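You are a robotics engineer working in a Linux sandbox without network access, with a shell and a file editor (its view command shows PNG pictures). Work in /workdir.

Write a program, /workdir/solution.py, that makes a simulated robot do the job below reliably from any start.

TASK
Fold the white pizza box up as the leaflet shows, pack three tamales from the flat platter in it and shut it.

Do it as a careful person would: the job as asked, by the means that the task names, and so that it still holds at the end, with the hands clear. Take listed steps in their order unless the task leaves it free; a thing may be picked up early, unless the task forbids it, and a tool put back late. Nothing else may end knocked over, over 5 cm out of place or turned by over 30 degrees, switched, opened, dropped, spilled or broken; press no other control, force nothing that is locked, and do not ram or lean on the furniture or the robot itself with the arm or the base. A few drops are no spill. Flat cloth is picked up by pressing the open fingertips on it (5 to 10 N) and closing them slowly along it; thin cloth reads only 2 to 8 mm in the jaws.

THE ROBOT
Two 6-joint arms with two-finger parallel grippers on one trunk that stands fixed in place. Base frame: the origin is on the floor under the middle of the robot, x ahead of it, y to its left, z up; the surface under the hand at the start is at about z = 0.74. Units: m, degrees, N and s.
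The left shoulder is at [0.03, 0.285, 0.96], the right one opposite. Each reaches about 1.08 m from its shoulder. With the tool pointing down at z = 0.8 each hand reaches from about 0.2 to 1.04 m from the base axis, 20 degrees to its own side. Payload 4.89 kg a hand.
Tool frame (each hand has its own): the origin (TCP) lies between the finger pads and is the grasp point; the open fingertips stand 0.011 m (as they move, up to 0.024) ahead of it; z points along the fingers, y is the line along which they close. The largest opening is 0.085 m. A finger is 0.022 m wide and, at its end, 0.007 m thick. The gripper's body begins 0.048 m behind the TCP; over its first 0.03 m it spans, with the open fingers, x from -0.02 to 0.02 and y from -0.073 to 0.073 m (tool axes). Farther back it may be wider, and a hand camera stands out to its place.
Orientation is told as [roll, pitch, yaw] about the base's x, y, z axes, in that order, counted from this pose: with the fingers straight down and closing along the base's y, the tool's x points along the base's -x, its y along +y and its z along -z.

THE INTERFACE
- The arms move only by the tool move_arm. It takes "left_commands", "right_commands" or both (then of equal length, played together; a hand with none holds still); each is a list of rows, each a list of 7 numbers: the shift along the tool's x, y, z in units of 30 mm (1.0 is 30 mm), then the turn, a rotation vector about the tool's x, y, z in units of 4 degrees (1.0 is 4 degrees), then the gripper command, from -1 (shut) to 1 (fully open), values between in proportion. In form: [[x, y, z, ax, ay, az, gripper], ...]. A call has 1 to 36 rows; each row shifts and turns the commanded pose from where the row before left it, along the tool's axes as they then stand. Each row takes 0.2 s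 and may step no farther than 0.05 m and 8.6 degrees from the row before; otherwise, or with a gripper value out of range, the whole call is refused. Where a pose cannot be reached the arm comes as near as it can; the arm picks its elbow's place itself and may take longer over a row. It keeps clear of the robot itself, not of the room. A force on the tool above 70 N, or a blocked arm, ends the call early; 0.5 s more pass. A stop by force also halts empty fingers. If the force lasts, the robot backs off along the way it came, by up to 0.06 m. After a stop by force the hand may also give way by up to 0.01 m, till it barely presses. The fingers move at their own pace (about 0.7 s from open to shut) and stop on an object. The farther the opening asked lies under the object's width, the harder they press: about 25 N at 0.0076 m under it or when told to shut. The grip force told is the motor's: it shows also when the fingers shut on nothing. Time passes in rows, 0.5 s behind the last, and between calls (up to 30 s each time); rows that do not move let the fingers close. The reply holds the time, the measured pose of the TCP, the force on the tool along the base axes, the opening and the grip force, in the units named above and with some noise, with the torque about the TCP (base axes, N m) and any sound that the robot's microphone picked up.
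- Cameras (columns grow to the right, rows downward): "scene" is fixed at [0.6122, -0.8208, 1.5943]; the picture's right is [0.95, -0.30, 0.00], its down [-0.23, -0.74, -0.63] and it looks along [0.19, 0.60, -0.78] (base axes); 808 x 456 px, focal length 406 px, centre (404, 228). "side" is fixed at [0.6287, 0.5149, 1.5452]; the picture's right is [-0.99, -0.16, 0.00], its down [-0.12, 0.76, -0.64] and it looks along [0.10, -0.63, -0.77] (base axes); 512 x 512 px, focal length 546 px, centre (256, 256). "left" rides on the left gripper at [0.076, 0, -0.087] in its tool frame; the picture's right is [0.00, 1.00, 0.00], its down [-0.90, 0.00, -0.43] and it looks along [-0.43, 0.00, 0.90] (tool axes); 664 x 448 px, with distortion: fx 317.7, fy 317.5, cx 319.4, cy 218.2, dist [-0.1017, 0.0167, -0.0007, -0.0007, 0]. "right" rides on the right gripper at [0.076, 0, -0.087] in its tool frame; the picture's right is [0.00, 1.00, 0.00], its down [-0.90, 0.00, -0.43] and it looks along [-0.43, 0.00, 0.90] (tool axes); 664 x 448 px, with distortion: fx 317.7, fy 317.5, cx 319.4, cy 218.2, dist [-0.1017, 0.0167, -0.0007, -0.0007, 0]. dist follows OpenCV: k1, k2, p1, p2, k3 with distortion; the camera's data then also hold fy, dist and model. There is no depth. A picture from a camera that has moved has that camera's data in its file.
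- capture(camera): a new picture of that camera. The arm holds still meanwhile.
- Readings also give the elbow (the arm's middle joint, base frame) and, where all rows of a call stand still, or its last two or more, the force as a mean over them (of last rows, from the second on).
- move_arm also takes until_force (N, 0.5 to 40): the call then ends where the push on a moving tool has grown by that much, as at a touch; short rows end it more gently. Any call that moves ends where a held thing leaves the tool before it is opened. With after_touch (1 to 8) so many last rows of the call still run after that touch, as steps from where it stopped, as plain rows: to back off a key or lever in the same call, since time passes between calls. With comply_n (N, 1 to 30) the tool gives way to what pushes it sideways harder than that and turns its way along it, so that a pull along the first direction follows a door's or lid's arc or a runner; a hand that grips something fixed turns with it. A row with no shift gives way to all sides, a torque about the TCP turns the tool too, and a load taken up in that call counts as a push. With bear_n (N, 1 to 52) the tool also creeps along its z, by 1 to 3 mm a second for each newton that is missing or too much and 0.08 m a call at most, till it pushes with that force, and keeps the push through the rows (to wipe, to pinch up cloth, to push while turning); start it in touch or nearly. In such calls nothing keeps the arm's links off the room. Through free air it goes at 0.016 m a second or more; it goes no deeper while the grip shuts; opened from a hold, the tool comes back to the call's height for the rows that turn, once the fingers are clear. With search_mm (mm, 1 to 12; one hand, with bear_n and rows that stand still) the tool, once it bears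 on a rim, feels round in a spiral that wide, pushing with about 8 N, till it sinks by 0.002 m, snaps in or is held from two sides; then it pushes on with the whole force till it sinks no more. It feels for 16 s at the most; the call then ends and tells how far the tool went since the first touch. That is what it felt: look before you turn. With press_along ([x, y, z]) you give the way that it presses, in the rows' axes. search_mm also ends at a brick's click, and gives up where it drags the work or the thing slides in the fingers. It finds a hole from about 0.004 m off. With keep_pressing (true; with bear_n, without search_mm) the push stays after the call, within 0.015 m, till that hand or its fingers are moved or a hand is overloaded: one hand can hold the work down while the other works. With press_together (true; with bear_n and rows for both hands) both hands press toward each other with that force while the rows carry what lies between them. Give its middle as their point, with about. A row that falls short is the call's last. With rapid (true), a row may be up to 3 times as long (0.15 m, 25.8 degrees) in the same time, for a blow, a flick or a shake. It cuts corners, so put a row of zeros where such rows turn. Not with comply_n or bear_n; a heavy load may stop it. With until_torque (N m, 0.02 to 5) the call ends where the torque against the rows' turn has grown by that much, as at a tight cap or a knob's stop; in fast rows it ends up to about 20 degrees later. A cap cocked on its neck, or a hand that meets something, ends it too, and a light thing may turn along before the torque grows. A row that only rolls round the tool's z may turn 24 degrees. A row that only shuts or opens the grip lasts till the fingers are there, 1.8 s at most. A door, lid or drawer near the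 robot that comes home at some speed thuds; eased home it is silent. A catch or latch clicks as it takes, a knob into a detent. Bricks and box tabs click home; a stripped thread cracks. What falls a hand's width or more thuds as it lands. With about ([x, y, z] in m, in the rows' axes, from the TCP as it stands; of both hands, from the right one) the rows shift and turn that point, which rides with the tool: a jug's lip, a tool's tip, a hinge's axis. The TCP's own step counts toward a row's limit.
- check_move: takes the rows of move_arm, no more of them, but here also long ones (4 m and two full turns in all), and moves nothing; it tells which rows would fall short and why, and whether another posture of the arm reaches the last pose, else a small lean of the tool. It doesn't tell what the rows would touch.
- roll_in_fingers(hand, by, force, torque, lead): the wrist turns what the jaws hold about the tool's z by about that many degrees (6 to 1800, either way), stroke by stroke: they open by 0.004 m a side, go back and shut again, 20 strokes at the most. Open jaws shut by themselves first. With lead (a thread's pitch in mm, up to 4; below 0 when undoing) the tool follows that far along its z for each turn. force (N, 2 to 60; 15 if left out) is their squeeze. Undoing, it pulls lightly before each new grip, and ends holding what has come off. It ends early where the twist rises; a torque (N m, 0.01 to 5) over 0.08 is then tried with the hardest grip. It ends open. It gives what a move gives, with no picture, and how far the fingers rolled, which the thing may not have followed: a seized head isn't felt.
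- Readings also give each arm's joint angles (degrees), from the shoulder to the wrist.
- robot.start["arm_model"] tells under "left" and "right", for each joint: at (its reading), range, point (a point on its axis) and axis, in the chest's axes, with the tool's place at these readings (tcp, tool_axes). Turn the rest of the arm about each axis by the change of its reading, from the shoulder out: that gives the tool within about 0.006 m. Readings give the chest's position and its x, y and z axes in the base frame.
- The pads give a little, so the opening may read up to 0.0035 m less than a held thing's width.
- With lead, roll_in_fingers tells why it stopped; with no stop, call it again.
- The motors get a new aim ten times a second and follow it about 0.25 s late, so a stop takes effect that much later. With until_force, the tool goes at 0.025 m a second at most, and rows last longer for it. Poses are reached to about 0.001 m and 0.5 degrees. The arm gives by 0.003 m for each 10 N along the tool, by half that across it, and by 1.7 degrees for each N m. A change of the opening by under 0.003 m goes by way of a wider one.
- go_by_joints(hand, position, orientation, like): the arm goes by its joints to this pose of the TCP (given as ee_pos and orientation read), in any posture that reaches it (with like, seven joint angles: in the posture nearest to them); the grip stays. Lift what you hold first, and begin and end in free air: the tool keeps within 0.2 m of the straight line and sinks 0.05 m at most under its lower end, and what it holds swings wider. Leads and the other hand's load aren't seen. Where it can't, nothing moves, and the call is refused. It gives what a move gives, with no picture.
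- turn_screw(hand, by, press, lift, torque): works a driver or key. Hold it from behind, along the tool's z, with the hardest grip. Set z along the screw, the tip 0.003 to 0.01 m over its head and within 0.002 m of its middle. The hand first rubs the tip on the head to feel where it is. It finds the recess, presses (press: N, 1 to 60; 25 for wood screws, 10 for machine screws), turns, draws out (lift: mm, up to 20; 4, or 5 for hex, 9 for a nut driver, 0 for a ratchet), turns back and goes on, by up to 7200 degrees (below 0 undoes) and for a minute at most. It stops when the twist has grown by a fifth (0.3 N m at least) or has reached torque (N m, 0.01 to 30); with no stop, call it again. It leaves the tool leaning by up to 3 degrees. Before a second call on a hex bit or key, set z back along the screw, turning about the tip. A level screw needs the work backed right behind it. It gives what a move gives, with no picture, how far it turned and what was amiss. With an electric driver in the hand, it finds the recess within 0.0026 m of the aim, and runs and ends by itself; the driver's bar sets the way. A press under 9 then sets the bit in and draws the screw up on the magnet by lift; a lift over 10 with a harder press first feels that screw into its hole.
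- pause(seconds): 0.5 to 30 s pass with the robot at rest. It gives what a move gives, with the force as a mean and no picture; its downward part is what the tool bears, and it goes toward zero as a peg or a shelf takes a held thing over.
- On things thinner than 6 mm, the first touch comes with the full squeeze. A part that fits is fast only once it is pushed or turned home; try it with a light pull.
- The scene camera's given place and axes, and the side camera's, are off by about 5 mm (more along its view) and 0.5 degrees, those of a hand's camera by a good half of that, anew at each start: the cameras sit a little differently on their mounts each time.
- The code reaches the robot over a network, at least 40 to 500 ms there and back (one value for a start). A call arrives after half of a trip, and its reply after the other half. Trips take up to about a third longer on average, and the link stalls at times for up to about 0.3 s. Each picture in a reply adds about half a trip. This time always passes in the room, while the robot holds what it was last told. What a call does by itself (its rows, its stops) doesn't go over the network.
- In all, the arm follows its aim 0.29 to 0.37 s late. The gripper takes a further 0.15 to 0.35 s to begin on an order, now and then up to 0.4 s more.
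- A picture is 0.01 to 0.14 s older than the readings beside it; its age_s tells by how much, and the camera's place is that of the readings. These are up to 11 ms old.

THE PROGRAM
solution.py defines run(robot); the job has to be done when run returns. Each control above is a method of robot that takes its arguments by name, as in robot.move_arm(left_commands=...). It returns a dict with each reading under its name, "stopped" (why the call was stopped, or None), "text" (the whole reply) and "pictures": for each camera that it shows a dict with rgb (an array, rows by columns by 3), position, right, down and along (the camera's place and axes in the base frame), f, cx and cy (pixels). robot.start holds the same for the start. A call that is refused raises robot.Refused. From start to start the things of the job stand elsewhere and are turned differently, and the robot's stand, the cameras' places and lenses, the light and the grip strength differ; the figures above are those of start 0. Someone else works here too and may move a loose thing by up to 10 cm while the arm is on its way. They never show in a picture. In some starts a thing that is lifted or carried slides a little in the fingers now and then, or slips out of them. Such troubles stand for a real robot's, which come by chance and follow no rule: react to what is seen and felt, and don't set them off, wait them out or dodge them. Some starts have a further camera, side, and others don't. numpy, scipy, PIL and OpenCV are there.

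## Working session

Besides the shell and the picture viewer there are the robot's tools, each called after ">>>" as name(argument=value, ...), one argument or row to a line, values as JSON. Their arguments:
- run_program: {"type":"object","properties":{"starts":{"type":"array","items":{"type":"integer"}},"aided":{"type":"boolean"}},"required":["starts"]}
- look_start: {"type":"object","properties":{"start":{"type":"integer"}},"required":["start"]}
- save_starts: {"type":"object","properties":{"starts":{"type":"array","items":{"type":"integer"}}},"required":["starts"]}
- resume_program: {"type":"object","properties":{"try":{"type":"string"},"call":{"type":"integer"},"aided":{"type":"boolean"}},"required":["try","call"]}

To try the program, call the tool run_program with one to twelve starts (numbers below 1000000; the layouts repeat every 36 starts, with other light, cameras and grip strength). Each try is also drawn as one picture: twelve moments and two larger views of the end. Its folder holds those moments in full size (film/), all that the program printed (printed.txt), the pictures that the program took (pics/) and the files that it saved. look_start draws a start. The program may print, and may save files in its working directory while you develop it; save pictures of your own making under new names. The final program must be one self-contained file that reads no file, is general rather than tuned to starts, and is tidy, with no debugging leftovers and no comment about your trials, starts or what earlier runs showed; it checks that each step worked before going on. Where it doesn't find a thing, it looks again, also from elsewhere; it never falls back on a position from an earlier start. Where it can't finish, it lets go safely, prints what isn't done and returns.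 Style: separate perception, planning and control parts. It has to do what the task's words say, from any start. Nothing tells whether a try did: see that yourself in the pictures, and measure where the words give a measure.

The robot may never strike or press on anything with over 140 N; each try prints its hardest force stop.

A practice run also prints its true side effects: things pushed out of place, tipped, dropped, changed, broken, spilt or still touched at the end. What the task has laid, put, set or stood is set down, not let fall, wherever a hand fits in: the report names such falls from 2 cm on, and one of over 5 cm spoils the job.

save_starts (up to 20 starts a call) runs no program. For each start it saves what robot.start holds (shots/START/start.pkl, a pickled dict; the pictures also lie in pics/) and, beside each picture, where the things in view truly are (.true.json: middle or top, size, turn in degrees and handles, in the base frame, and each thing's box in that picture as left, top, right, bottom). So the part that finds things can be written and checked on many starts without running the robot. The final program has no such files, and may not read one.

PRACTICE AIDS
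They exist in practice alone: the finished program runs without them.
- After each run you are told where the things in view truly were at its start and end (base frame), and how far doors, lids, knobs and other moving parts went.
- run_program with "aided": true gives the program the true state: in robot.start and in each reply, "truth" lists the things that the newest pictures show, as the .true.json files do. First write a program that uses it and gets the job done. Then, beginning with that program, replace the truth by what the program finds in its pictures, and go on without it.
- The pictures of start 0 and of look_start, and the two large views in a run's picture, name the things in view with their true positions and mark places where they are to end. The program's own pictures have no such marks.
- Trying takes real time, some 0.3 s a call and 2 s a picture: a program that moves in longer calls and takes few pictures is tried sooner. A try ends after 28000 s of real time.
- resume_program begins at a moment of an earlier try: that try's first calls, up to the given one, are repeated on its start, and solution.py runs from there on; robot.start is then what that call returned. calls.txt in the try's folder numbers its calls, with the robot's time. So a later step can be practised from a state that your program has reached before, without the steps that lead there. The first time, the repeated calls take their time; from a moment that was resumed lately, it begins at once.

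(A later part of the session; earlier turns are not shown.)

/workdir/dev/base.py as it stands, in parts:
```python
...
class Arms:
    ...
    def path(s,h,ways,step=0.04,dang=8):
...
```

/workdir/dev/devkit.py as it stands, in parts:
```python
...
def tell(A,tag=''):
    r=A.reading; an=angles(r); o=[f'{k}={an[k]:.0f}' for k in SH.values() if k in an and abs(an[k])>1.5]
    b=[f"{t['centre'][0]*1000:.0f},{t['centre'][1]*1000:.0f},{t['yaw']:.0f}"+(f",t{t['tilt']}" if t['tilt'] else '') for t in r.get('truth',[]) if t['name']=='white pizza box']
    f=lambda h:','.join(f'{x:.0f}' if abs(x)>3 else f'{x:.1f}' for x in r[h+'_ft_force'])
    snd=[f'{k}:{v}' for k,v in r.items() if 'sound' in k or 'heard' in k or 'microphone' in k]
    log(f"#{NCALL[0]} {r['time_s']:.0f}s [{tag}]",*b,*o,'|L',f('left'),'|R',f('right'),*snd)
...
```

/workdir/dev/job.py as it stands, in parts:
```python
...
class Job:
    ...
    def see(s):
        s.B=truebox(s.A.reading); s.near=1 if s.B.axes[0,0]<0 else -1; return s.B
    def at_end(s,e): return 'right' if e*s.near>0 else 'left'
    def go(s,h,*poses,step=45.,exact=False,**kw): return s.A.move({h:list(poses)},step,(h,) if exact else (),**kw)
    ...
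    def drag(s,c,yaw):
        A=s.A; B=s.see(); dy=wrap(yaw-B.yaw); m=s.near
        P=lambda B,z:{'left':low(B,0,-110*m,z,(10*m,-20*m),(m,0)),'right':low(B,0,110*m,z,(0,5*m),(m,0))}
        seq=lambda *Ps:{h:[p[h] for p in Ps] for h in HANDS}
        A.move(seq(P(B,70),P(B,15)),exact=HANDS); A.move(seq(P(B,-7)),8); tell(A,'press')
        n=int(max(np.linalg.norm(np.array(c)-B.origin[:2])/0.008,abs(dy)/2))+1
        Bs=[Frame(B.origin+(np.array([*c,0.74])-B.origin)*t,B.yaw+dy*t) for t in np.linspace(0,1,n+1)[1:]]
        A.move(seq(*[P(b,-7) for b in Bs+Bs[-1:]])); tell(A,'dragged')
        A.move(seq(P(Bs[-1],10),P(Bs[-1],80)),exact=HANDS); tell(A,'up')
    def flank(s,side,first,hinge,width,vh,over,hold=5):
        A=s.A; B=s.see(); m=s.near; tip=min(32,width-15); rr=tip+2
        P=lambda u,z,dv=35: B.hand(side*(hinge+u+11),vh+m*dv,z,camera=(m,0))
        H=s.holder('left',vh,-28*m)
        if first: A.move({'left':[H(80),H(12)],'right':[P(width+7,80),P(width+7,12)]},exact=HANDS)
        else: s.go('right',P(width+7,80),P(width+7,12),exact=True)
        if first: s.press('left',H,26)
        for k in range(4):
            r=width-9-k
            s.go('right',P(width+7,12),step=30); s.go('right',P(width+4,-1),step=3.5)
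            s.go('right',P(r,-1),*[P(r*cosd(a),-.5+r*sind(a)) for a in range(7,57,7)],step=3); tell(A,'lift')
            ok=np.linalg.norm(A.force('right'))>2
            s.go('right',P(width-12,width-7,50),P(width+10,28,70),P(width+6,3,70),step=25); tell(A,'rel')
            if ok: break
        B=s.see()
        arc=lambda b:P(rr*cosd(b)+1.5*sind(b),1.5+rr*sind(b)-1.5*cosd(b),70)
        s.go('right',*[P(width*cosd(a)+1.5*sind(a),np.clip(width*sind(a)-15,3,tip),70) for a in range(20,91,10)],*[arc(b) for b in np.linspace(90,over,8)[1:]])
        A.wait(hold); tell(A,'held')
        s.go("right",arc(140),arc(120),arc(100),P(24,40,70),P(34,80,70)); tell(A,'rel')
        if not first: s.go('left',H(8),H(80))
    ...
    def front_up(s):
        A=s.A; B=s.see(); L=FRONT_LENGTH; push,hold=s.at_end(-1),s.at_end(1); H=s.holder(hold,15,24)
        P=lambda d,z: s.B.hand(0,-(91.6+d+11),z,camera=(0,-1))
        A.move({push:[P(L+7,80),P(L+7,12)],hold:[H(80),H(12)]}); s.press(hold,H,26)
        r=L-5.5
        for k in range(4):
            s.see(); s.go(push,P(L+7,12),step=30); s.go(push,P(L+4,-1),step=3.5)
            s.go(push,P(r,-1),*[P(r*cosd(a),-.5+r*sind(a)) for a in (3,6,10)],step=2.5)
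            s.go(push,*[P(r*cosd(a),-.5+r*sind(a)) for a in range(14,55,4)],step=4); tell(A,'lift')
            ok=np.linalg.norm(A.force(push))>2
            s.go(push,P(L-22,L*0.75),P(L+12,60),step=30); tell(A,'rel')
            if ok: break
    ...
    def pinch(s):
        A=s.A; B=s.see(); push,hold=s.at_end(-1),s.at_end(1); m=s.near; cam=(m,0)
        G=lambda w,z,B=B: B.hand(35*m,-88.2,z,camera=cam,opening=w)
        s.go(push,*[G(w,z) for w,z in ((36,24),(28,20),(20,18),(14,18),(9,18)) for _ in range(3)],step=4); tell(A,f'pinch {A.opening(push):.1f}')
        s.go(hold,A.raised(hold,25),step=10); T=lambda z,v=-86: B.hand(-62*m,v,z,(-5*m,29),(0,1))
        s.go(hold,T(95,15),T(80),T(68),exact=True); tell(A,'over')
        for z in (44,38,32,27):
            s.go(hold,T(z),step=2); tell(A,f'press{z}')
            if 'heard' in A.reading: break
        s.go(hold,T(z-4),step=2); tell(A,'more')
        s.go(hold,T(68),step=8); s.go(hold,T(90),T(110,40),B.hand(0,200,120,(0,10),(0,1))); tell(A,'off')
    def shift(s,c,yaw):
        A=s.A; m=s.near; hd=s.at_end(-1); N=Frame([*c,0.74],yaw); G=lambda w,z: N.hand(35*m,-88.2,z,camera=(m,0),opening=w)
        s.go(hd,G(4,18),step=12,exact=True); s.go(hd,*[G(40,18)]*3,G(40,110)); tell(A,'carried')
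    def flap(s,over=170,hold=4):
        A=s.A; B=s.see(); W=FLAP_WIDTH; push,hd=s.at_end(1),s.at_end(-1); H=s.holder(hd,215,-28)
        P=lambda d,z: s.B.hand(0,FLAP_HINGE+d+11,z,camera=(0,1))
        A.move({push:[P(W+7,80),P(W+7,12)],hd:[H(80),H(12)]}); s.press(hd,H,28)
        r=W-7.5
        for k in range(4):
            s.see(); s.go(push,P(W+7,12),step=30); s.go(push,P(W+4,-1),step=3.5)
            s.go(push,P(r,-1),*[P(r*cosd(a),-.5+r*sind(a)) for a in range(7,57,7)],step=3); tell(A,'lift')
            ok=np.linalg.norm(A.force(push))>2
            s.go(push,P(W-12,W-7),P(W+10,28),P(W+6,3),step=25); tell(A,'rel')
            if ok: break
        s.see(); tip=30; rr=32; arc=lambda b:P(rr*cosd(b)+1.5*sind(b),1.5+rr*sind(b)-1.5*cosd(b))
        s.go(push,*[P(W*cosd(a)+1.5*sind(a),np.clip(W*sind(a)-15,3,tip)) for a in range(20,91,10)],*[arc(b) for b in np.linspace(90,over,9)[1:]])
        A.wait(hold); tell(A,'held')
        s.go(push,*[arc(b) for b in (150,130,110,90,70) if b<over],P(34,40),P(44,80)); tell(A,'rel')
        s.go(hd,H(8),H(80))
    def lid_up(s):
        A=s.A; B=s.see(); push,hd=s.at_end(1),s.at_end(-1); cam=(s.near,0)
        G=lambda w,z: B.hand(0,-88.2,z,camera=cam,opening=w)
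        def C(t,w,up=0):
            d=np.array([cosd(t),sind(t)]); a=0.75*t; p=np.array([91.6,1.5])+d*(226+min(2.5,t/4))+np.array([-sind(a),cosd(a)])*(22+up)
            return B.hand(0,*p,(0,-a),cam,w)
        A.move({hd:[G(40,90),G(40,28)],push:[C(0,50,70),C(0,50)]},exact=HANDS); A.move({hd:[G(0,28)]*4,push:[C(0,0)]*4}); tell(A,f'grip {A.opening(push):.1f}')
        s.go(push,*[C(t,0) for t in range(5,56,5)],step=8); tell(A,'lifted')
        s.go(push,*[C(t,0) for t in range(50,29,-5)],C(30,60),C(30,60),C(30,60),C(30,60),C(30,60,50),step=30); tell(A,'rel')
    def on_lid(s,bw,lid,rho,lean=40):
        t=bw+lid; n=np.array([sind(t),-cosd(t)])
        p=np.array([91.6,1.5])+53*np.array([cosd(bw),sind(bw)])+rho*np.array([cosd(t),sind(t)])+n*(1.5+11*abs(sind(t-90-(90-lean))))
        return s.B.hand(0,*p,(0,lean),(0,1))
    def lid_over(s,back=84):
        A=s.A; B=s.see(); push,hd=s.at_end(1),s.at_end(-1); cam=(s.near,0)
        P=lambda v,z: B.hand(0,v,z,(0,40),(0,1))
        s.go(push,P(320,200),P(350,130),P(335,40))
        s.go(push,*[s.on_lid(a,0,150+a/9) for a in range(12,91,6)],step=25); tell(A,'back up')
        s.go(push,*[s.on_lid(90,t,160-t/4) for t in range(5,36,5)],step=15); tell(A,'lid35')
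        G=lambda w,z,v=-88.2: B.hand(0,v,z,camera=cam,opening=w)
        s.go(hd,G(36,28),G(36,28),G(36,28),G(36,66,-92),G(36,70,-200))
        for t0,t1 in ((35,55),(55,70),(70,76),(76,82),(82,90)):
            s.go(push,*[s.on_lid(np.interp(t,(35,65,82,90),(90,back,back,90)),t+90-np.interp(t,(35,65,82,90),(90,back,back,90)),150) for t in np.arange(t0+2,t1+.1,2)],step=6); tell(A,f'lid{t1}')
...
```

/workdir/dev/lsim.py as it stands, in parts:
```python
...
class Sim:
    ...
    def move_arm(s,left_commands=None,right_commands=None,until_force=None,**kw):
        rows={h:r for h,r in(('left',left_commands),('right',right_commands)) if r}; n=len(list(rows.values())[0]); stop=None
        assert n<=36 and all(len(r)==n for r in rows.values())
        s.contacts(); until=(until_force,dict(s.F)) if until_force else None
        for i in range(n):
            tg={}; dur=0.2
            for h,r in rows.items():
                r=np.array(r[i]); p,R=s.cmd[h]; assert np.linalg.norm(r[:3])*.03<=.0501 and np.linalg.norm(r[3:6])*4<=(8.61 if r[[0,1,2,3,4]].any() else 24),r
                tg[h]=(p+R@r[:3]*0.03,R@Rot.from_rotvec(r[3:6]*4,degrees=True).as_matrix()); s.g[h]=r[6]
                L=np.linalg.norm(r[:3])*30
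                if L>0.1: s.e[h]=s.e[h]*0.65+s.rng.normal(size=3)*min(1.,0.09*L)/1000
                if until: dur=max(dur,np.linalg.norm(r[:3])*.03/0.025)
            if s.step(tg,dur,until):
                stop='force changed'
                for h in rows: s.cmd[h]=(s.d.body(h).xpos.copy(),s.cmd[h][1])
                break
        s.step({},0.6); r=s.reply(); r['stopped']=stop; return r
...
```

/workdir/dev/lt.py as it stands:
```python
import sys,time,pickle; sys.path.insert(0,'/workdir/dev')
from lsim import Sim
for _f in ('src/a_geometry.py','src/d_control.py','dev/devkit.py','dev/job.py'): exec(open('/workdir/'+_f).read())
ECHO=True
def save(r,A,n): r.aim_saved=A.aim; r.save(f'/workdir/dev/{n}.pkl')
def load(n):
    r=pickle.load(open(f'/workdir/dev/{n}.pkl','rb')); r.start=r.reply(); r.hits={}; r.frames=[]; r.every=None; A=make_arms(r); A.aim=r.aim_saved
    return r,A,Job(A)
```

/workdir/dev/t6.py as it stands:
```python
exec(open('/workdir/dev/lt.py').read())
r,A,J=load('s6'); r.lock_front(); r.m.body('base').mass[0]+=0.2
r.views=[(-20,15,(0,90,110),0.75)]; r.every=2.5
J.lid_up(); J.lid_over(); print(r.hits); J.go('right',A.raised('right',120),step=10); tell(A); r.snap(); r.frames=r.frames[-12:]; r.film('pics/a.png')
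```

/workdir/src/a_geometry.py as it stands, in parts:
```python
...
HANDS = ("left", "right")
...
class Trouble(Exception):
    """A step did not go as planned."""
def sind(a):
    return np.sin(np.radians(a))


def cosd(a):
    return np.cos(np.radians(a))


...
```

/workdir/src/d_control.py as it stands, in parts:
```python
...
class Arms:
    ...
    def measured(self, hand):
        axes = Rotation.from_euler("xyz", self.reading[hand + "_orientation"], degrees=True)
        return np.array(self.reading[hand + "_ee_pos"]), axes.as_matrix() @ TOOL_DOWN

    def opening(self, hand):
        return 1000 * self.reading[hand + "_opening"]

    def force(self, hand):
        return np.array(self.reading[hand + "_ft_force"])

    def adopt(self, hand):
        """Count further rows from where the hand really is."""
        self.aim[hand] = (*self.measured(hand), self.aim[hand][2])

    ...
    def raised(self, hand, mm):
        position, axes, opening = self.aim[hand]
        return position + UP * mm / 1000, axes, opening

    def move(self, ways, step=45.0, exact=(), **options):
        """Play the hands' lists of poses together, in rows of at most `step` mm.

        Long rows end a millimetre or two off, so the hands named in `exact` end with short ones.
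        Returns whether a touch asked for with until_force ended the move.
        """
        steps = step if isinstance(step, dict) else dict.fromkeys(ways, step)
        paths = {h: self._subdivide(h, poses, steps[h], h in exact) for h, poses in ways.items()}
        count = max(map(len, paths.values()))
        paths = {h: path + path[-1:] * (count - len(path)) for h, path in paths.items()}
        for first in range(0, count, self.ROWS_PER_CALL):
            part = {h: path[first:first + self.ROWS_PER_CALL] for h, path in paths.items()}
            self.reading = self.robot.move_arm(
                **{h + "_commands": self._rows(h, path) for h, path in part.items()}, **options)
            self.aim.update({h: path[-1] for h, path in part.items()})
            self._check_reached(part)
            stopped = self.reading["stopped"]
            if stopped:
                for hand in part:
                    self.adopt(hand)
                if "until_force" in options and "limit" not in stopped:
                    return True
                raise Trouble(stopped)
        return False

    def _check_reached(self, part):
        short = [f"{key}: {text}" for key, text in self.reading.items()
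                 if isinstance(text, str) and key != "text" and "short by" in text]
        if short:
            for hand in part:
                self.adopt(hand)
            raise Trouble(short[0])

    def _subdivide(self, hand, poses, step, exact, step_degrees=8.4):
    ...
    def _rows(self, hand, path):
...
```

```bash
cd /workdir; for s in 0 36 72 108; do echo == $s; grep -E "variant|\[(up|roll|pinch|over|press|more|off|carried|TROUBLE)|heard|stopped|short" runs/025_start$s/log.txt | sed -E 's/ RB=[0-9]+//; s/ LB=[0-9]+//' | awk 'NR==1||NR>3' | cut -c1-190 | head -19; done
```

```text
== 0
variant 3
#54 144s [up] 689,-212,-178 RS=83 LS=79 RF=89 LF=89 FW=86 WT=8 IW=5 |L -0.5,0.1,0.4 |R -6,-2.7,30
#55 147s [roll30] 689,-212,-178 RS=82 LS=79 RF=100 LF=96 FW=92 WT=16 IW=12 |L 1.3,1.5,1.9 |R -5,-2.4,30
#56 149s [roll60] 689,-212,-178 RS=82 LS=79 RF=105 LF=99 FW=92 WT=40 IW=13 |L 0.3,0.6,5 |R -5,-2.0,30
#57 151s [roll90] 689,-212,-178 RS=85 LS=84 RF=100 LF=102 FW=90 WT=67 IW=17 |L 1.1,-1.8,8 |R -5,-2.2,29
#58 152s [roll(-59, 44)] 689,-212,-178 RS=90 LS=91 RF=90 LF=92 FW=88 WT=96 IW=18 |L 0.3,-0.9,5 |R -5,-1.7,30
#59 154s [roll(-63, 30)] 689,-212,-178 RS=90 LS=91 RF=90 LF=90 FW=88 WT=98 IW=43 |L 0.3,-2.9,6 |R -4,-1.5,30
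#60 158s [pinch 20.9] 690,-212,-178 RS=90 LS=91 RF=90 LF=90 FW=89 WT=94 IW=67 |L -0.5,-9,2.8 |R -4,-0.6,30
#62 162s [over] 690,-209,-178 RS=90 LS=91 RF=90 LF=90 FW=89 WT=92 IW=70 |L -1.0,-0.1,6 |R 0.4,-0.8,-1.1
#63 165s [press44] 690,-209,-178 RS=90 LS=91 RF=90 LF=90 FW=89 WT=91 IW=71 |L 0.8,-0.4,6 |R -1.9,-1.9,18
#64 167s [press38] 690,-209,-178 RS=90 LS=91 RF=90 LF=90 FW=89 WT=91 IW=71 |L 1.0,-0.7,6 |R -2.2,-3,28
#65 168s [press32] 690,-209,-178 RS=90 LS=91 RF=90 LF=90 FW=89 WT=91 IW=71 |L 1.4,-0.3,6 |R -8,-5,42
#66 170s [press27] 690,-209,-178 RS=90 LS=91 RF=90 LF=90 FW=89 WT=92 IW=71 |L 0.9,0.3,6 |R -8,-8,49
#67 171s [more] 690,-209,-178 RS=90 LS=91 RF=90 LF=90 FW=89 WT=92 IW=70 |L 2.7,-0.7,6 |R -9,-8,56
#69 175s [off] 691,-209,-178 RS=90 LS=90 RF=90 LF=90 FW=89 WT=90 IW=73 |L -1.1,1.4,7 |R 0.0,0.7,-0.7
#71 181s [carried] 691,-113,-180 RS=90 LS=85 RF=88 LF=85 FW=51 WT=55 IW=44 |L 0.2,0.1,-0.2 |R 0.1,-0.8,0.6
#117 307s [press] 689,-173,-179 RS=90 LS=84 RF=87 LF=81 FW=12 WT=43 IW=34 |L -0.3,-0.1,0.1 |R 0.4,-0.3,0.4
#118 308s [press] 689,-173,-179 RS=90 LS=84 RF=87 LF=81 FW=12 WT=43 IW=34 |L 0.1,-0.3,1.4 |R -0.1,0.8,-0.1
#121 310s [off] 689,-173,-179 RS=90 LS=84 RF=87 LF=81 FW=12 WT=43 IW=34 |L -0.4,0.0,0.3 |R -0.5,-0.7,0.5
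== 36
variant 1
#54 164s [up] 687,-210,-179 RS=82 LS=78 RF=88 LF=88 FW=84 WT=11 IW=4 |L 0.2,0.9,-0.2 |R -2.9,-4,26
#55 167s [roll30] 687,-210,-179 RS=82 LS=78 RF=97 LF=95 FW=91 WT=18 IW=10 |L 1.3,0.6,2.3 |R -2.7,-4,27
#56 170s [roll60] 687,-210,-179 RS=81 LS=78 RF=106 LF=101 FW=92 WT=40 IW=13 |L 1.0,1.3,4 |R -3,-2.3,26
#57 172s [roll90] 687,-210,-179 RS=84 LS=84 RF=103 LF=104 FW=90 WT=69 IW=14 |L 1.3,-2.0,8 |R -2.1,-2.8,27
#58 174s [roll(-59, 44)] 687,-210,-179 RS=90 LS=92 RF=90 LF=97 FW=88 WT=94 IW=13 |L 1.1,-1.5,8 |R -2.7,-2.6,26
#59 176s [roll(-63, 30)] 687,-210,-179 RS=90 LS=90 RF=90 LF=90 FW=88 WT=97 IW=42 |L 0.6,0.1,6 |R -2.5,-3,26
#60 180s [pinch 19.8] 687,-209,-179 RS=90 LS=90 RF=90 LF=90 FW=89 WT=93 IW=69 |L 1.6,-8,7 |R -2.3,-1.7,26
#62 185s [over] 687,-207,-179 RS=90 LS=90 RF=90 LF=90 FW=89 WT=89 IW=74 |L -1.5,2.6,12 |R 0.2,0.0,0.4
#63 189s [press44] 687,-207,-179 RS=90 LS=89 RF=90 LF=90 FW=89 WT=88 IW=76 |L 0.6,1.1,8 |R -2.1,0.5,20
#64 191s [press38] 687,-207,-179 RS=90 LS=89 RF=90 LF=90 FW=89 WT=88 IW=76 |L 0.6,1.7,8 |R -6,-2.4,32
#65 193s [press32] 687,-207,-179 RS=90 LS=89 RF=90 LF=90 FW=89 WT=88 IW=76 |L 1.3,1.8,7 |R -8,-2.0,41
#66 194s [press27] 688,-207,-179 RS=90 LS=89 RF=90 LF=90 FW=89 WT=88 IW=76 |L 1.9,2.1,9 |R -13,-4,53
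#67 196s [more] 688,-207,-179 RS=90 LS=89 RF=90 LF=90 FW=89 WT=88 IW=76 |L 4,-0.5,6 |R -11,-4,59
#69 201s [off] 688,-207,-179 RS=90 LS=89 RF=90 LF=90 FW=89 WT=85 IW=80 |L -0.7,2.4,9 |R 0.0,-0.8,-0.6
#71 207s [carried] 690,-113,-179,t1 RS=89 LS=86 RF=88 LF=88 FW=58 WT=56 IW=49 |L -0.1,-1.0,0.0 |R -0.6,0.0,-0.2
#117 352s [press] 691,-63,175,t1 RF=87 LF=88 FW=24 WT=49 IW=48 BW=10 LID=132 LW=-21 FL=91 |L 1.3,-1.7,2.9 |R -8,-9,52
#118 353s [press] 691,-62,174,t1 RF=87 LF=88 FW=20 WT=52 IW=48 BW=5 LID=148 LW=-27 FL=91 |L 0.2,-0.2,0.4 |R 0.5,-0.3,3
#121 356s [off] 691,-60,174,t2 RF=87 LF=88 FW=21 WT=52 IW=48 BW=6 LID=143 LW=-16 FL=91 |L -0.3,0.9,0.6 |R -0.3,-1.4,2.2
== 72
variant 2
#54 141s [up] 683,-209,-179 RS=82 LS=79 RF=88 LF=88 FW=82 WT=16 IW=4 |L -0.5,0.0,0.5 |R -2.5,-3,28
#55 143s [roll30] 683,-209,-179 RS=82 LS=79 RF=89 LF=90 FW=88 WT=24 IW=10 |L -1.3,-1.2,4 |R -2.9,-3.0,27
#56 145s [roll60] 683,-209,-179 RS=82 LS=79 RF=101 LF=98 FW=92 WT=40 IW=13 |L 1.8,-0.1,6 |R -3.0,-2.3,28
#57 147s [roll90] 683,-209,-179 RS=82 LS=80 RF=91 LF=92 FW=89 WT=34 IW=61 |L -1.9,-1.0,7 |R -2.6,-2.2,27
#58 148s [roll(-59, 44)] 683,-209,-179 RS=82 LS=81 RF=89 LF=89 FW=88 WT=25 IW=88 |L 0.8,-2.5,12 |R -2.0,-2.2,27
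#59 151s [roll(-63, 30)] 683,-209,-179 RS=83 LS=83 RF=89 LF=89 FW=89 WT=28 IW=102 |L -0.2,-10,21 |R -2.0,-2.3,27
#60 155s [pinch 14.8] 683,-208,-179 RS=87 LS=87 RF=90 LF=90 FW=90 WT=50 IW=116 |L -4,-1.6,23 |R -0.2,0.0,26
#61 {'stopped': 'stopped in row 3 (left hand): the held thing left the tool; the commanded pose is now the measured one', 'stopped in row 3 (left hand)': 'the held thing left the tool; the c
#61 156s [TROUBLE] 683,-207,-179 RS=88 LS=88 RF=90 LF=90 FW=90 WT=46 IW=125 |L 0.0,1.0,0.2 |R -0.6,-1.5,1.3
stopped in row 3 (left hand): the held thing left the tool; the commanded pose is now the measured one
== 108
variant 0
#54 163s [up] 687,-211,-178 RS=83 LS=79 RF=89 LF=89 FW=88 WT=5 IW=4 |L -0.9,0.6,-0.1 |R -2.2,-5,25
#55 166s [roll30] 687,-211,-178 RS=83 LS=79 RF=105 LF=99 FW=92 WT=15 IW=13 |L 0.7,2.4,2.8 |R -1.8,-4,24
#56 168s [roll60] 687,-211,-178 RS=83 LS=79 RF=106 LF=99 FW=92 WT=40 IW=14 |L -1.4,0.7,5 |R -1.4,-3,24
#57 170s [roll90] 687,-211,-178 RS=84 LS=84 RF=95 LF=99 FW=88 WT=66 IW=18 |L -1.8,-1.5,8 |R -1.5,-4,26
#58 172s [roll(-59, 44)] 687,-211,-178 RS=90 LS=91 RF=89 LF=92 FW=87 WT=94 IW=18 |L 0.6,-0.5,4 |R -1.6,-3,25
#59 174s [roll(-63, 30)] 687,-211,-178 RS=90 LS=90 RF=90 LF=90 FW=88 WT=97 IW=45 |L 0.7,-2.7,5 |R -2.3,-2.9,24
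#60 179s [pinch 19.4] 687,-210,-178 RS=90 LS=90 RF=90 LF=90 FW=89 WT=88 IW=76 |L 2.4,-6,6 |R -1.4,-1.2,26
#62 184s [over] 687,-209,-178 RS=90 LS=90 RF=90 LF=90 FW=89 WT=85 IW=81 |L -1.2,1.3,6 |R -0.5,0.9,0.1
#63 188s [press44] 687,-209,-178 RS=90 LS=90 RF=90 LF=90 FW=89 WT=83 IW=83 |L -0.7,1.0,6 |R -4,-2.4,22
#64 190s [press38] 687,-209,-178 RS=90 LS=90 RF=90 LF=90 FW=89 WT=83 IW=84 |L 1.0,0.3,5 |R -5,-4,33
#65 192s [press32] 687,-209,-178 RS=90 LS=90 RF=90 LF=90 FW=89 WT=82 IW=84 |L 1.0,1.1,7 |R -6,-6,42
#66 193s [press27] 688,-209,-178 RS=90 LS=90 RF=90 LF=90 FW=89 WT=82 IW=84 |L 3,1.8,6 |R -9,-8,52
#67 195s [more] 688,-209,-178 RS=90 LS=90 RF=90 LF=90 FW=89 WT=82 IW=84 |L 2.3,2.9,5 |R -10,-9,60
#69 200s [off] 688,-209,-178 RS=90 LS=88 RF=90 LF=90 FW=89 WT=78 IW=90 |L 0.2,0.9,8 |R 0.1,0.3,0.0
#71 206s [carried] 691,-116,-180 RS=90 LS=88 RF=90 LF=90 FW=90 WT=75 IW=104 |L 0.0,0.2,-0.2 |R -0.1,1.2,0.3
#129 381s [press] 694,-115,-179 RS=89 LS=89 RF=90 LF=90 FW=90 WT=78 IW=101 BW=7 |L 0.0,-0.1,-0.6 |R 0.0,0.6,0.4
#130 382s [press] 694,-115,-179 RS=89 LS=89 RF=90 LF=90 FW=90 WT=78 IW=101 BW=7 |L -0.1,-0.6,0.9 |R 0.4,0.3,0.0
#133 385s [off] 694,-115,-179 RS=89 LS=89 RF=90 LF=90 FW=90 WT=78 IW=101 BW=7 |L 0.8,0.5,1.4 |R 0.3,0.0,-0.1
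```

```bash
cd /workdir && tail -22 runs/025_start108/log.txt | sed -E 's/(RS|LS|RF|LF)=[0-9]+ //g' | cut -c1-200; tail -3 runs/025_start0/log.txt | cut -c1-400
```

```text
#102 300s [rel] 691,-117,-179 RB=92 LB=88 IW=101 RW=2 LW=89 |L -6,1.9,24 |R 0.6,-0.7,0.2
#110 321s [lift] 693,-116,-179 RB=92 LB=88 WT=78 IW=101 RW=2 LW=89 FL=55 |L -4,6,25 |R -1.6,-11,10
#111 323s [rel] 693,-116,-179 RB=92 LB=88 WT=78 IW=101 RW=2 LW=89 FL=24 |L -3,7,26 |R 0.1,0.4,-0.2
#113 332s [held] 693,-116,-179 RB=92 LB=88 WT=78 IW=101 RW=2 LW=89 FL=166 |L -2.9,6,25 |R 0.6,0.4,1.2
#114 335s [rel] 693,-116,-179 RB=92 LB=88 WT=78 IW=101 RW=2 LW=89 FL=97 |L -2.2,7,25 |R -0.2,0.1,0.8
#117 344s [grip 3.1] 693,-115,-179 FW=90 WT=78 IW=102 RW=2 LW=89 FL=90 |L -0.2,1.1,0.0 |R -0.9,-0.6,0.2
#118 352s [lifted] 694,-115,-179,t2 FW=90 WT=78 IW=102 LID=12 RW=2 LW=89 FL=74 |L 0.4,0.8,0.5 |R 0.2,-0.5,-1.5
#119 355s [rel] 694,-115,-179 RB=92 FW=90 WT=78 IW=103 LID=-2 LW=89 FL=83 |L 0.2,0.0,0.0 |R 0.4,-0.1,-0.5
#121 364s [back up] 694,-115,-179 RB=92 LB=88 FW=90 WT=78 IW=103 BW=7 |L 0.1,0.5,-0.2 |R 0.7,0.0,0.5
#122 366s [lid35] 694,-115,-179 RB=92 LB=88 FW=90 WT=78 IW=103 BW=7 |L -0.1,0.6,0.7 |R -0.5,0.4,0.1
#124 372s [lid55] 694,-115,-179 RB=92 LB=88 FW=90 WT=78 IW=101 BW=7 |L 0.3,-0.4,-0.2 |R 0.1,-0.4,-0.5
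#125 374s [lid70] 694,-115,-179 RB=92 LB=88 FW=90 WT=78 IW=101 BW=7 |L 0.0,-0.1,-0.5 |R 0.9,-0.2,0.6
#126 376s [lid76] 694,-115,-179 RB=92 LB=88 FW=90 WT=78 IW=101 BW=7 |L 0.6,-0.5,-0.4 |R 0.5,0.8,0.9
#127 378s [lid82] 694,-115,-179 RB=92 LB=88 FW=90 WT=78 IW=101 BW=7 |L -0.3,-0.2,0.6 |R 0.2,0.1,-0.1
#128 380s [lid90] 694,-115,-179 RB=92 LB=88 FW=90 WT=78 IW=101 BW=7 |L 0.5,-0.1,0.6 |R 0.2,0.4,0.3
#129 381s [press] 694,-115,-179 RB=92 LB=88 FW=90 WT=78 IW=101 BW=7 |L 0.0,-0.1,-0.6 |R 0.0,0.6,0.4
#130 382s [press] 694,-115,-179 RB=92 LB=88 FW=90 WT=78 IW=101 BW=7 |L -0.1,-0.6,0.9 |R 0.4,0.3,0.0
#133 385s [off] 694,-115,-179 RB=92 LB=88 FW=90 WT=78 IW=101 BW=7 |L 0.8,0.5,1.4 |R 0.3,0.0,-0.1
#134 386s [off] 694,-115,-179 RB=92 LB=88 FW=90 WT=78 IW=101 BW=7 |L -0.3,-0.4,0.6 |R -0.8,-0.2,-0.5
#135 388s [off] 694,-115,-179 RB=92 LB=88 FW=90 WT=78 IW=101 BW=7 |L -1.2,-0.9,0.5 |R 0.3,0.2,0.6
#136 391s [off] 694,-115,-179 RB=92 LB=88 FW=90 WT=78 IW=101 BW=7 |L -0.7,0.6,-0.9 |R 0.4,-0.1,0.5
#137 394s [] 694,-115,-179 RB=92 LB=88 FW=90 WT=78 IW=101 BW=7 |L -0.2,-0.2,-0.2 |R 0.0,-0.2,-0.8
#123 312s [off] 689,-173,-179 RS=90 LS=84 RF=87 LF=81 RB=90 LB=86 FW=12 WT=43 IW=34 |L 0.1,-0.7,0.4 |R 0.1,0.7,0.6
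#124 314s [off] 689,-173,-179 RS=90 LS=84 RF=87 LF=81 RB=90 LB=86 FW=12 WT=43 IW=34 |L 0.4,-0.6,0.5 |R -0.1,0.8,0.7
#125 318s [] 689,-173,-179 RS=90 LS=84 RF=87 LF=81 RB=90 LB=86 FW=12 WT=43 IW=34 |L -0.3,-1.0,-0.2 |R 0.2,0.1,0.0
```

```bash
cd /workdir && ls -la --time-style=full-iso solution.py runs/025_start*/film.png runs/025_start*/log.txt | awk '{print $7,$9}'; ls -d --full-time /tmp/var_b_* | awk '{print $7,$9}'; for s in 0 36 108; do echo == $s; grep -E "\[(lift|held)\]" runs/025_start$s/log.txt | sed -E 's/(RF|LF|RB|LB|WT|IW)=-?[0-9]+ //g' | cut -c1-150; done
```

```text
00:00:00.000000000 runs/025_start0/film.png
21:07:26.332918035 runs/025_start0/log.txt
00:00:00.000000000 runs/025_start108/film.png
21:10:57.572918035 runs/025_start108/log.txt
00:00:00.000000000 runs/025_start36/film.png
21:09:18.272918035 runs/025_start36/log.txt
00:00:00.000000000 runs/025_start72/film.png
21:02:19.438696699 runs/025_start72/log.txt
20:53:36.817427178 solution.py
20:56:20.196918035 /tmp/var_b_0
20:56:20.268918035 /tmp/var_b_1
20:56:20.312918035 /tmp/var_b_2
20:56:20.317488865 /tmp/var_b_3
== 0
#11 27s [lift] 691,-210,-177 RS=50 |L 7,1.1,23 |R -14,-2.8,10
#14 38s [held] 691,-210,-177 RS=155 |L 6,1.3,22 |R -7,-1.8,8
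#19 52s [lift] 686,-211,-178 RS=89 LS=51 |L -5,4,25 |R 12,-2.0,9
#22 63s [held] 686,-211,-178 RS=89 LS=145 |L -4,3,24 |R 6,-2.9,9
#50 134s [lift] 689,-212,-178 RS=83 LS=79 FW=39 |L 2.1,5,5 |R -5,-1.9,30
#78 198s [lift] 692,-113,-179 RS=90 LS=84 RW=42 |L 7,0.3,20 |R -15,-0.1,6
#81 209s [held] 691,-113,-178 RS=90 LS=84 RW=131 |L 8,2.0,20 |R -3,-1.9,3
#86 222s [lift] 688,-114,-179 RS=90 LS=84 RW=76 LW=49 |L -5,3,22 |R 10,-2.4,6
#89 234s [held] 688,-114,-179 RS=90 LS=84 RW=76 LW=133 |L -5,2.1,21 |R 2.2,-2.1,3.0
#98 254s [lift] 691,-112,-179 RS=90 LS=84 RW=76 LW=77 FL=57 |L -5,6,27 |R -1.5,-5,2.7
#101 264s [held] 691,-113,-179 RS=90 LS=84 RW=76 LW=77 FL=168 |L -5,6,28 |R 0.2,-0.6,3.0
== 36
#11 32s [lift] 688,-208,-178 RS=46 |L 5,0.0,25 |R -16,-5,10
#14 44s [held] 689,-208,-178 RS=152 |L 6,0.3,24 |R -9,-1.6,7
#19 59s [lift] 685,-208,-179 RS=88 LS=55 |L -5,2.6,27 |R 9,-0.8,5
#22 71s [held] 685,-209,-179 RS=88 LS=146 |L -4,2.9,26 |R 5,-1.3,11
#50 153s [lift] 687,-210,-179 RS=82 LS=78 FW=38 |L 1.8,4,1.5 |R -3,-2.8,27
#78 227s [lift] 692,-113,-179 RS=89 LS=86 RW=44 |L 8,0.2,19 |R -18,-0.2,9
#81 240s [held] 690,-112,-178 RS=89 LS=86 RW=128 |L 9,1.5,21 |R -4,-0.3,2.7
#86 255s [lift] 687,-113,-178 RS=88 LS=86 RW=75 LW=49 |L -4,2.5,22 |R 10,-4,4
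#89 267s [held] 688,-113,-179 RS=88 LS=86 RW=75 LW=132 |L -4,2.8,21 |R 1.6,0.8,2.9
#98 291s [lift] 689,-113,-179 RS=88 LS=86 RW=75 LW=77 FL=60 |L -5,7,26 |R -0.2,-4,3
#101 302s [held] 689,-113,-179 RS=88 LS=86 RW=75 LW=77 FL=155 |L -5,7,25 |R 1.1,-0.5,2.7
== 108
#11 31s [lift] 689,-210,-178 RS=52 |L 6,2.1,24 |R -14,-2.8,12
#14 44s [held] 690,-210,-177 RS=153 |L 6,1.2,26 |R -9,-2.1,9
#19 59s [lift] 685,-210,-178 RS=88 LS=53 |L -5,4,27 |R 8,-0.8,4
#22 72s [held] 685,-210,-178 RS=88 LS=146 |L -5,2.9,27 |R 6,-1.7,11
#50 151s [lift] 686,-211,-178 RS=83 LS=79 FW=42 |L 2.0,4,2.5 |R -4,-3,25
#78 226s [lift] 693,-116,-179 RS=90 LS=89 |L 4,2.5,22 |R 0.8,-0.1,0.2
#82 237s [lift] 693,-116,-179 RS=90 LS=89 |L 4,1.6,23 |R -0.8,-1.1,-0.4
#86 248s [lift] 693,-116,-179 RS=90 LS=89 RW=2 |L 4,1.2,23 |R -0.3,0.7,-0.5
#90 258s [lift] 693,-116,-179 RS=90 LS=89 RW=2 |L 5,1.2,23 |R 0.6,-0.5,0.1
#93 271s [held] 693,-116,-179 RS=90 LS=89 RW=2 |L 4,1.2,23 |R 0.7,-0.3,-0.8
#98 285s [lift] 691,-117,-179 RS=90 LS=89 RW=2 LW=51 |L -5,4,24 |R 12,-1.0,7
#101 298s [held] 691,-117,-179 RS=90 LS=89 RW=2 LW=152 |L -5,2.1,24 |R 2.1,-1.1,2.1
#110 321s [lift] 693,-116,-179 RS=90 LS=89 RW=2 LW=89 FL=55 |L -4,6,25 |R -1.6,-11,10
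#113 332s [held] 693,-116,-179 RS=90 LS=89 RW=2 LW=89 FL=166 |L -2.9,6,25 |R 0.6,0.4,1.2
```

```bash
cd /workdir && python - <<'E'
s=open('src/d_control.py').read()
a=s.index('    def move(self'); b=s.index('    def _check_reached')
s=s[:a]+'''    def move(self, ways, step=45.0, exact=(), carrying=False, **options):
        """Play the hands' lists of poses together, in rows of at most `step` mm.

        Long rows end a millimetre or two off, so the hands named in `exact` end with short ones.
        Returns whether a touch asked for with until_force ended the move.
        """
        steps = step if isinstance(step, dict) else dict.fromkeys(ways, step)
        paths = {h: self._subdivide(h, poses, steps[h], h in exact) for h, poses in ways.items()}
        count = max(map(len, paths.values()))
        paths = {h: path + path[-1:] * (count - len(path)) for h, path in paths.items()}
        for first in range(0, count, self.ROWS_PER_CALL):
            part = {h: path[first:first + self.ROWS_PER_CALL] for h, path in paths.items()}
            self.reading = self.robot.move_arm(
                **{h + "_commands": self._rows(h, path) for h, path in part.items()}, **options)
            self.aim.update({h: path[-1] for h, path in part.items()})
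            self._check_reached(part)
            stopped = self.reading["stopped"]
            if stopped:
                for hand in part:
                    self.adopt(hand)
                if "left the tool" in stopped and not carrying:
                    row = min(count - 1, first + int(re.search(r"row (\\d+)", stopped).group(1)))
                    return self.move({h: path[row:] for h, path in paths.items()}, **options)
                if "until_force" in options and "as was asked" in stopped:
                    return True
                raise Trouble(stopped)
        return False

'''+s[b:]
open('src/d_control.py','w').write(s)
s=open('dev/lsim.py').read().replace("stop='force changed'","stop='force changed as was asked'"); open('dev/lsim.py','w').write(s)

s=open('dev/job.py').read()
a=s.index("        for k in range(4):\n            r=width-9-k"); b=s.index("        B=s.see()\n        arc=")
s=s[:a]+'''        for k in range(4):
            ok=s.edge_lift('right',P,width,deep=-6 if side*m>0 and k<2 else s.deep)
            s.go('right',P(width-12,width-7,50),P(width+10,28,70),P(width+6,3,70),step=25); tell(A,'rel')
            if ok: break
'''+s[b:]
s=s.replace("P=lambda u,z,dv=35: B.hand(side","P=lambda u,z,dv=35: s.B.hand(side")
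s=s.replace("    def flank(","""    deep=-1.5
    def edge_lift(s,h,P,width,deep,bite=8,top=56,step=3):
        A=s.A; s.see(); r=width-bite
        s.go(h,P(width+7,12),step=30); s.go(h,P(width+4,deep),P(r,deep),step=3)
        tell(A,f'push {deep} z={1000*(A.measured(h)[0][2]-0.74)-24:.1f}')
        s.go(h,*[P(r*cosd(a),deep+r*sind(a)) for a in np.linspace(0,top,9)[1:]],step=step); tell(A,'lift')
        return np.linalg.norm(A.force(h))>2
    def flank(""")
a=s.index("        r=L-5.5"); b=s.index("            s.go(push,P(L-22")
s=s[:a]+"        for k in range(4):\n            ok=s.edge_lift(push,P,L,s.deep,5.5,54,4)\n"+s[b:]
a=s.index("        r=W-7.5"); b=s.index("            s.go(push,P(W-12,W-7)")
s=s[:a]+"        for k in range(4):\n            ok=s.edge_lift(push,P,W,s.deep)\n"+s[b:]
a=s.index("        s.go(push,*[G(w,z) for w,z in ((36,24)"); b=s.index("    def shift(")
s=s[:a]+'''        T=lambda z,v=-86: B.hand(-62*m,v,z,(-5*m,29),(0,1))
        for k in range(3):
            s.go(push,G(36,24),G(34,19),G(30,17),G(30,17),step=4)
            s.go(push,*[G(w,z) for w,z in ((26,18),(22,19.5),(18,21),(14,22.5),(10,24),(4,24)) for _ in range(2)],step=4); tell(A,f'pinch {A.opening(push):.1f}')
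            if A.opening(push)>12 and k<2: continue
            if A.aim[hold][0][2]<0.80: s.go(hold,A.raised(hold,25),step=10); s.go(hold,T(95,15))
            s.go(hold,T(80),T(68),exact=True); tell(A,'over')
            for z in (50,44,39,34):
                s.go(hold,T(z),step=2); tell(A,f'press{z} {A.opening(push):.1f}')
                if 'heard' in A.reading: break
            ok='heard' in A.reading
            s.go(hold,T(z-4),step=2); tell(A,'more'); ok|='heard' in A.reading
            s.go(hold,T(68),step=8)
            if ok: break
        s.go(hold,T(90),T(110,40),B.hand(0,200,120,(0,10),(0,1))); tell(A,'off')
'''+s[b:]
s=s.replace("G=lambda w,z: N.hand(35*m,-88.2,z,camera=(m,0),opening=w)\n        s.go(hd,G(4,18),step=12,exact=True); s.go(hd,*[G(40,18)]*3,G(40,110))","G=lambda w,z: N.hand(35*m,-88.2,z,camera=(m,0),opening=w)\n        s.go(hd,G(4,23),step=12,exact=True); s.go(hd,*[G(40,23)]*3,G(40,110))")
a=s.index("    def lid_up("); b=s.index("    def on_lid(")
s=s[:a]+'''    def lid_up(s):
        A=s.A; B=s.see(); push,hd=s.at_end(1),s.at_end(-1); cam=(s.near,0); L=227.4
        G=lambda w,z: B.hand(0,-88.2,z,camera=cam,opening=w)
        P=lambda d,z: s.B.hand(0,91.6+d+11,z,camera=(0,1))
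        A.move({hd:[G(40,90),G(40,28)],push:[P(L+10,90),P(L+7,12)]},exact=HANDS); s.go(hd,*[G(0,28)]*4); tell(A,f'grip {A.opening(hd):.1f}')
        r=L-4
        for k in range(3):
            s.see(); s.go(push,P(L+7,12),step=30); s.go(push,P(L+4,s.deep),P(r,s.deep),step=3); tell(A,'push')
            s.go(push,*[P(r*cosd(a),s.deep+r*sind(a)) for a in (.5,1,2,3,4,5,6,7,8,10,12,14,16,18,20)],step=10); tell(A,'lid20')
            s.go(push,*[P(r*cosd(a),s.deep+r*sind(a)) for a in range(22,51,2)],step=10); tell(A,'lid50')
            if np.linalg.norm(A.force(push))>1.2: break
            s.go(push,P(L+20,170),P(L+20,60))
        s.go(push,*[P(226*cosd(a)+1.5,226*sind(a)-(a-48)) for a in range(52,73,2)],step=10); tell(A,'lid72')
'''+s[b:]
a=s.index("        P=lambda v,z: B.hand(0,v,z,(0,40),(0,1))"); b=s.index("        G=lambda w,z,v=-88.2")
s=s[:a]+'''        s.go(push,*[s.on_lid(min(90,t-10),t-min(90,t-10),150,min(40,t-72)) for t in range(77,126,4)],step=15); tell(A,'lid35')
'''+s[b:]
open('dev/job.py','w').write(s)
E
python dev/t6.py | cut -c1-150
```

```text
#2 76s [grip 9.4] 701,-120,-179 RS=90 LS=90 RF=90 LF=90 RB=90 LB=90 FW=90 WT=90 IW=90 RW=86 LW=89 FL=102 |L -0.1,-0.6,-1.3 |R 0.0,0.0,0.0
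#4 79s [push] 700,-119,-179 RS=90 LS=90 RF=90 LF=90 RB=90 LB=90 FW=90 WT=90 IW=90 RW=86 LW=89 FL=101 |L 0.4,3,-0.5 |R -0.5,-8,6
#5 83s [lid20] 700,-118,-179 RS=90 LS=90 RF=90 LF=90 RB=90 LB=90 FW=90 WT=90 IW=90 BW=11 LID=11 RW=86 LW=89 FL=101 |L 0.2,4,-1.1 |R -0.3,-4,0.4
#6 86s [lid50] 700,-120,-179 RS=90 LS=90 RF=90 LF=90 RB=90 LB=90 FW=90 WT=90 IW=90 LID=11 RW=86 LW=89 FL=101 |L 0.6,-0.0,-0.1 |R 0.0,0.0,0.0
#9 91s [push] 700,-118,-179 RS=90 LS=90 RF=90 LF=90 RB=90 LB=90 FW=90 WT=90 IW=90 LID=12 RW=86 LW=89 FL=110 |L 0.5,6,-1.0 |R -0.3,-7,1.7
#10 95s [lid20] 700,-120,-179 RS=90 LS=90 RF=90 LF=90 RB=90 LB=90 FW=90 WT=90 IW=90 BW=4 LID=21 RW=86 LW=89 FL=104 |L -0.4,1.0,-0.5 |R 0.3,-0.8,-0.1
#11 98s [lid50] 700,-120,-179 RS=90 LS=90 RF=90 LF=90 RB=90 LB=90 FW=90 WT=90 IW=90 LID=12 RW=86 LW=89 FL=102 |L 1.0,-0.1,-2.1 |R 0.0,0.0,0.0
#14 103s [push] 700,-118,-179 RS=90 LS=90 RF=90 LF=90 RB=90 LB=90 FW=90 WT=90 IW=90 LID=12 RW=86 LW=89 FL=115 |L 0.0,6,-0.6 |R 0.2,-8,2.6
#15 107s [lid20] 700,-120,-179 RS=90 LS=90 RF=90 LF=90 RB=90 LB=90 FW=90 WT=90 IW=90 BW=4 LID=21 RW=86 LW=89 FL=104 |L 0.3,0.5,-0.3 |R -0.4,-1.1,0.0
#16 111s [lid50] 700,-120,-179 RS=90 LS=90 RF=90 LF=90 RB=90 LB=90 FW=90 WT=90 IW=90 LID=12 RW=86 LW=89 FL=102 |L -0.3,-0.6,-1.0 |R 0.0,0.0,0.0
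#18 118s [lid72] 701,-120,-179 RS=90 LS=90 RF=90 LF=90 RB=90 LB=90 FW=90 WT=90 IW=90 LID=12 RW=86 LW=89 FL=101 |L 0.9,-0.0,-1.1 |R 0.0,0.0,0.0
#19 121s [lid35] 700,-120,-179 RS=90 LS=90 RF=90 LF=90 RB=90 LB=90 FW=90 WT=90 IW=90 LID=12 RW=86 LW=89 FL=100 |L -0.9,-0.0,-0.3 |R 0.0,0.0,0.0
#21 126s [lid55] 700,-120,-179 RS=90 LS=90 RF=90 LF=90 RB=90 LB=90 FW=90 WT=90 IW=90 LID=11 RW=86 LW=89 FL=100 |L 0.0,0.0,0.0 |R 0.0,0.0,0.0
#22 128s [lid70] 700,-120,-179 RS=90 LS=90 RF=90 LF=90 RB=90 LB=90 FW=90 WT=90 IW=90 LID=11 RW=86 LW=89 FL=100 |L 0.0,0.0,0.0 |R 0.0,0.0,0.0
#23 129s [lid76] 700,-120,-179 RS=90 LS=90 RF=90 LF=90 RB=90 LB=90 FW=90 WT=90 IW=90 LID=11 RW=86 LW=89 FL=100 |L 0.0,0.0,0.0 |R 0.0,0.0,0.0
#24 131s [lid82] 700,-120,-179 RS=90 LS=90 RF=90 LF=90 RB=90 LB=90 FW=90 WT=90 IW=90 LID=11 RW=86 LW=89 FL=100 |L 0.0,0.0,0.0 |R 0.0,0.0,0.0
#25 132s [lid90] 700,-120,-179 RS=90 LS=90 RF=90 LF=90 RB=90 LB=90 FW=90 WT=90 IW=90 LID=11 RW=86 LW=89 FL=100 |L 0.0,0.0,0.0 |R 0.0,0.0,0.0
{('right_linkb', 'lid flap0'): np.float64(5.2), ('right_linka', 'lid flap0'): np.float64(3.8)}
#26 135s [] 700,-120,-179 RS=90 LS=90 RF=90 LF=90 RB=90 LB=90 FW=90 WT=90 IW=90 LID=11 RW=86 LW=89 FL=100 |L 0.0,0.0,0.0 |R 0.0,0.0,0.0
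```

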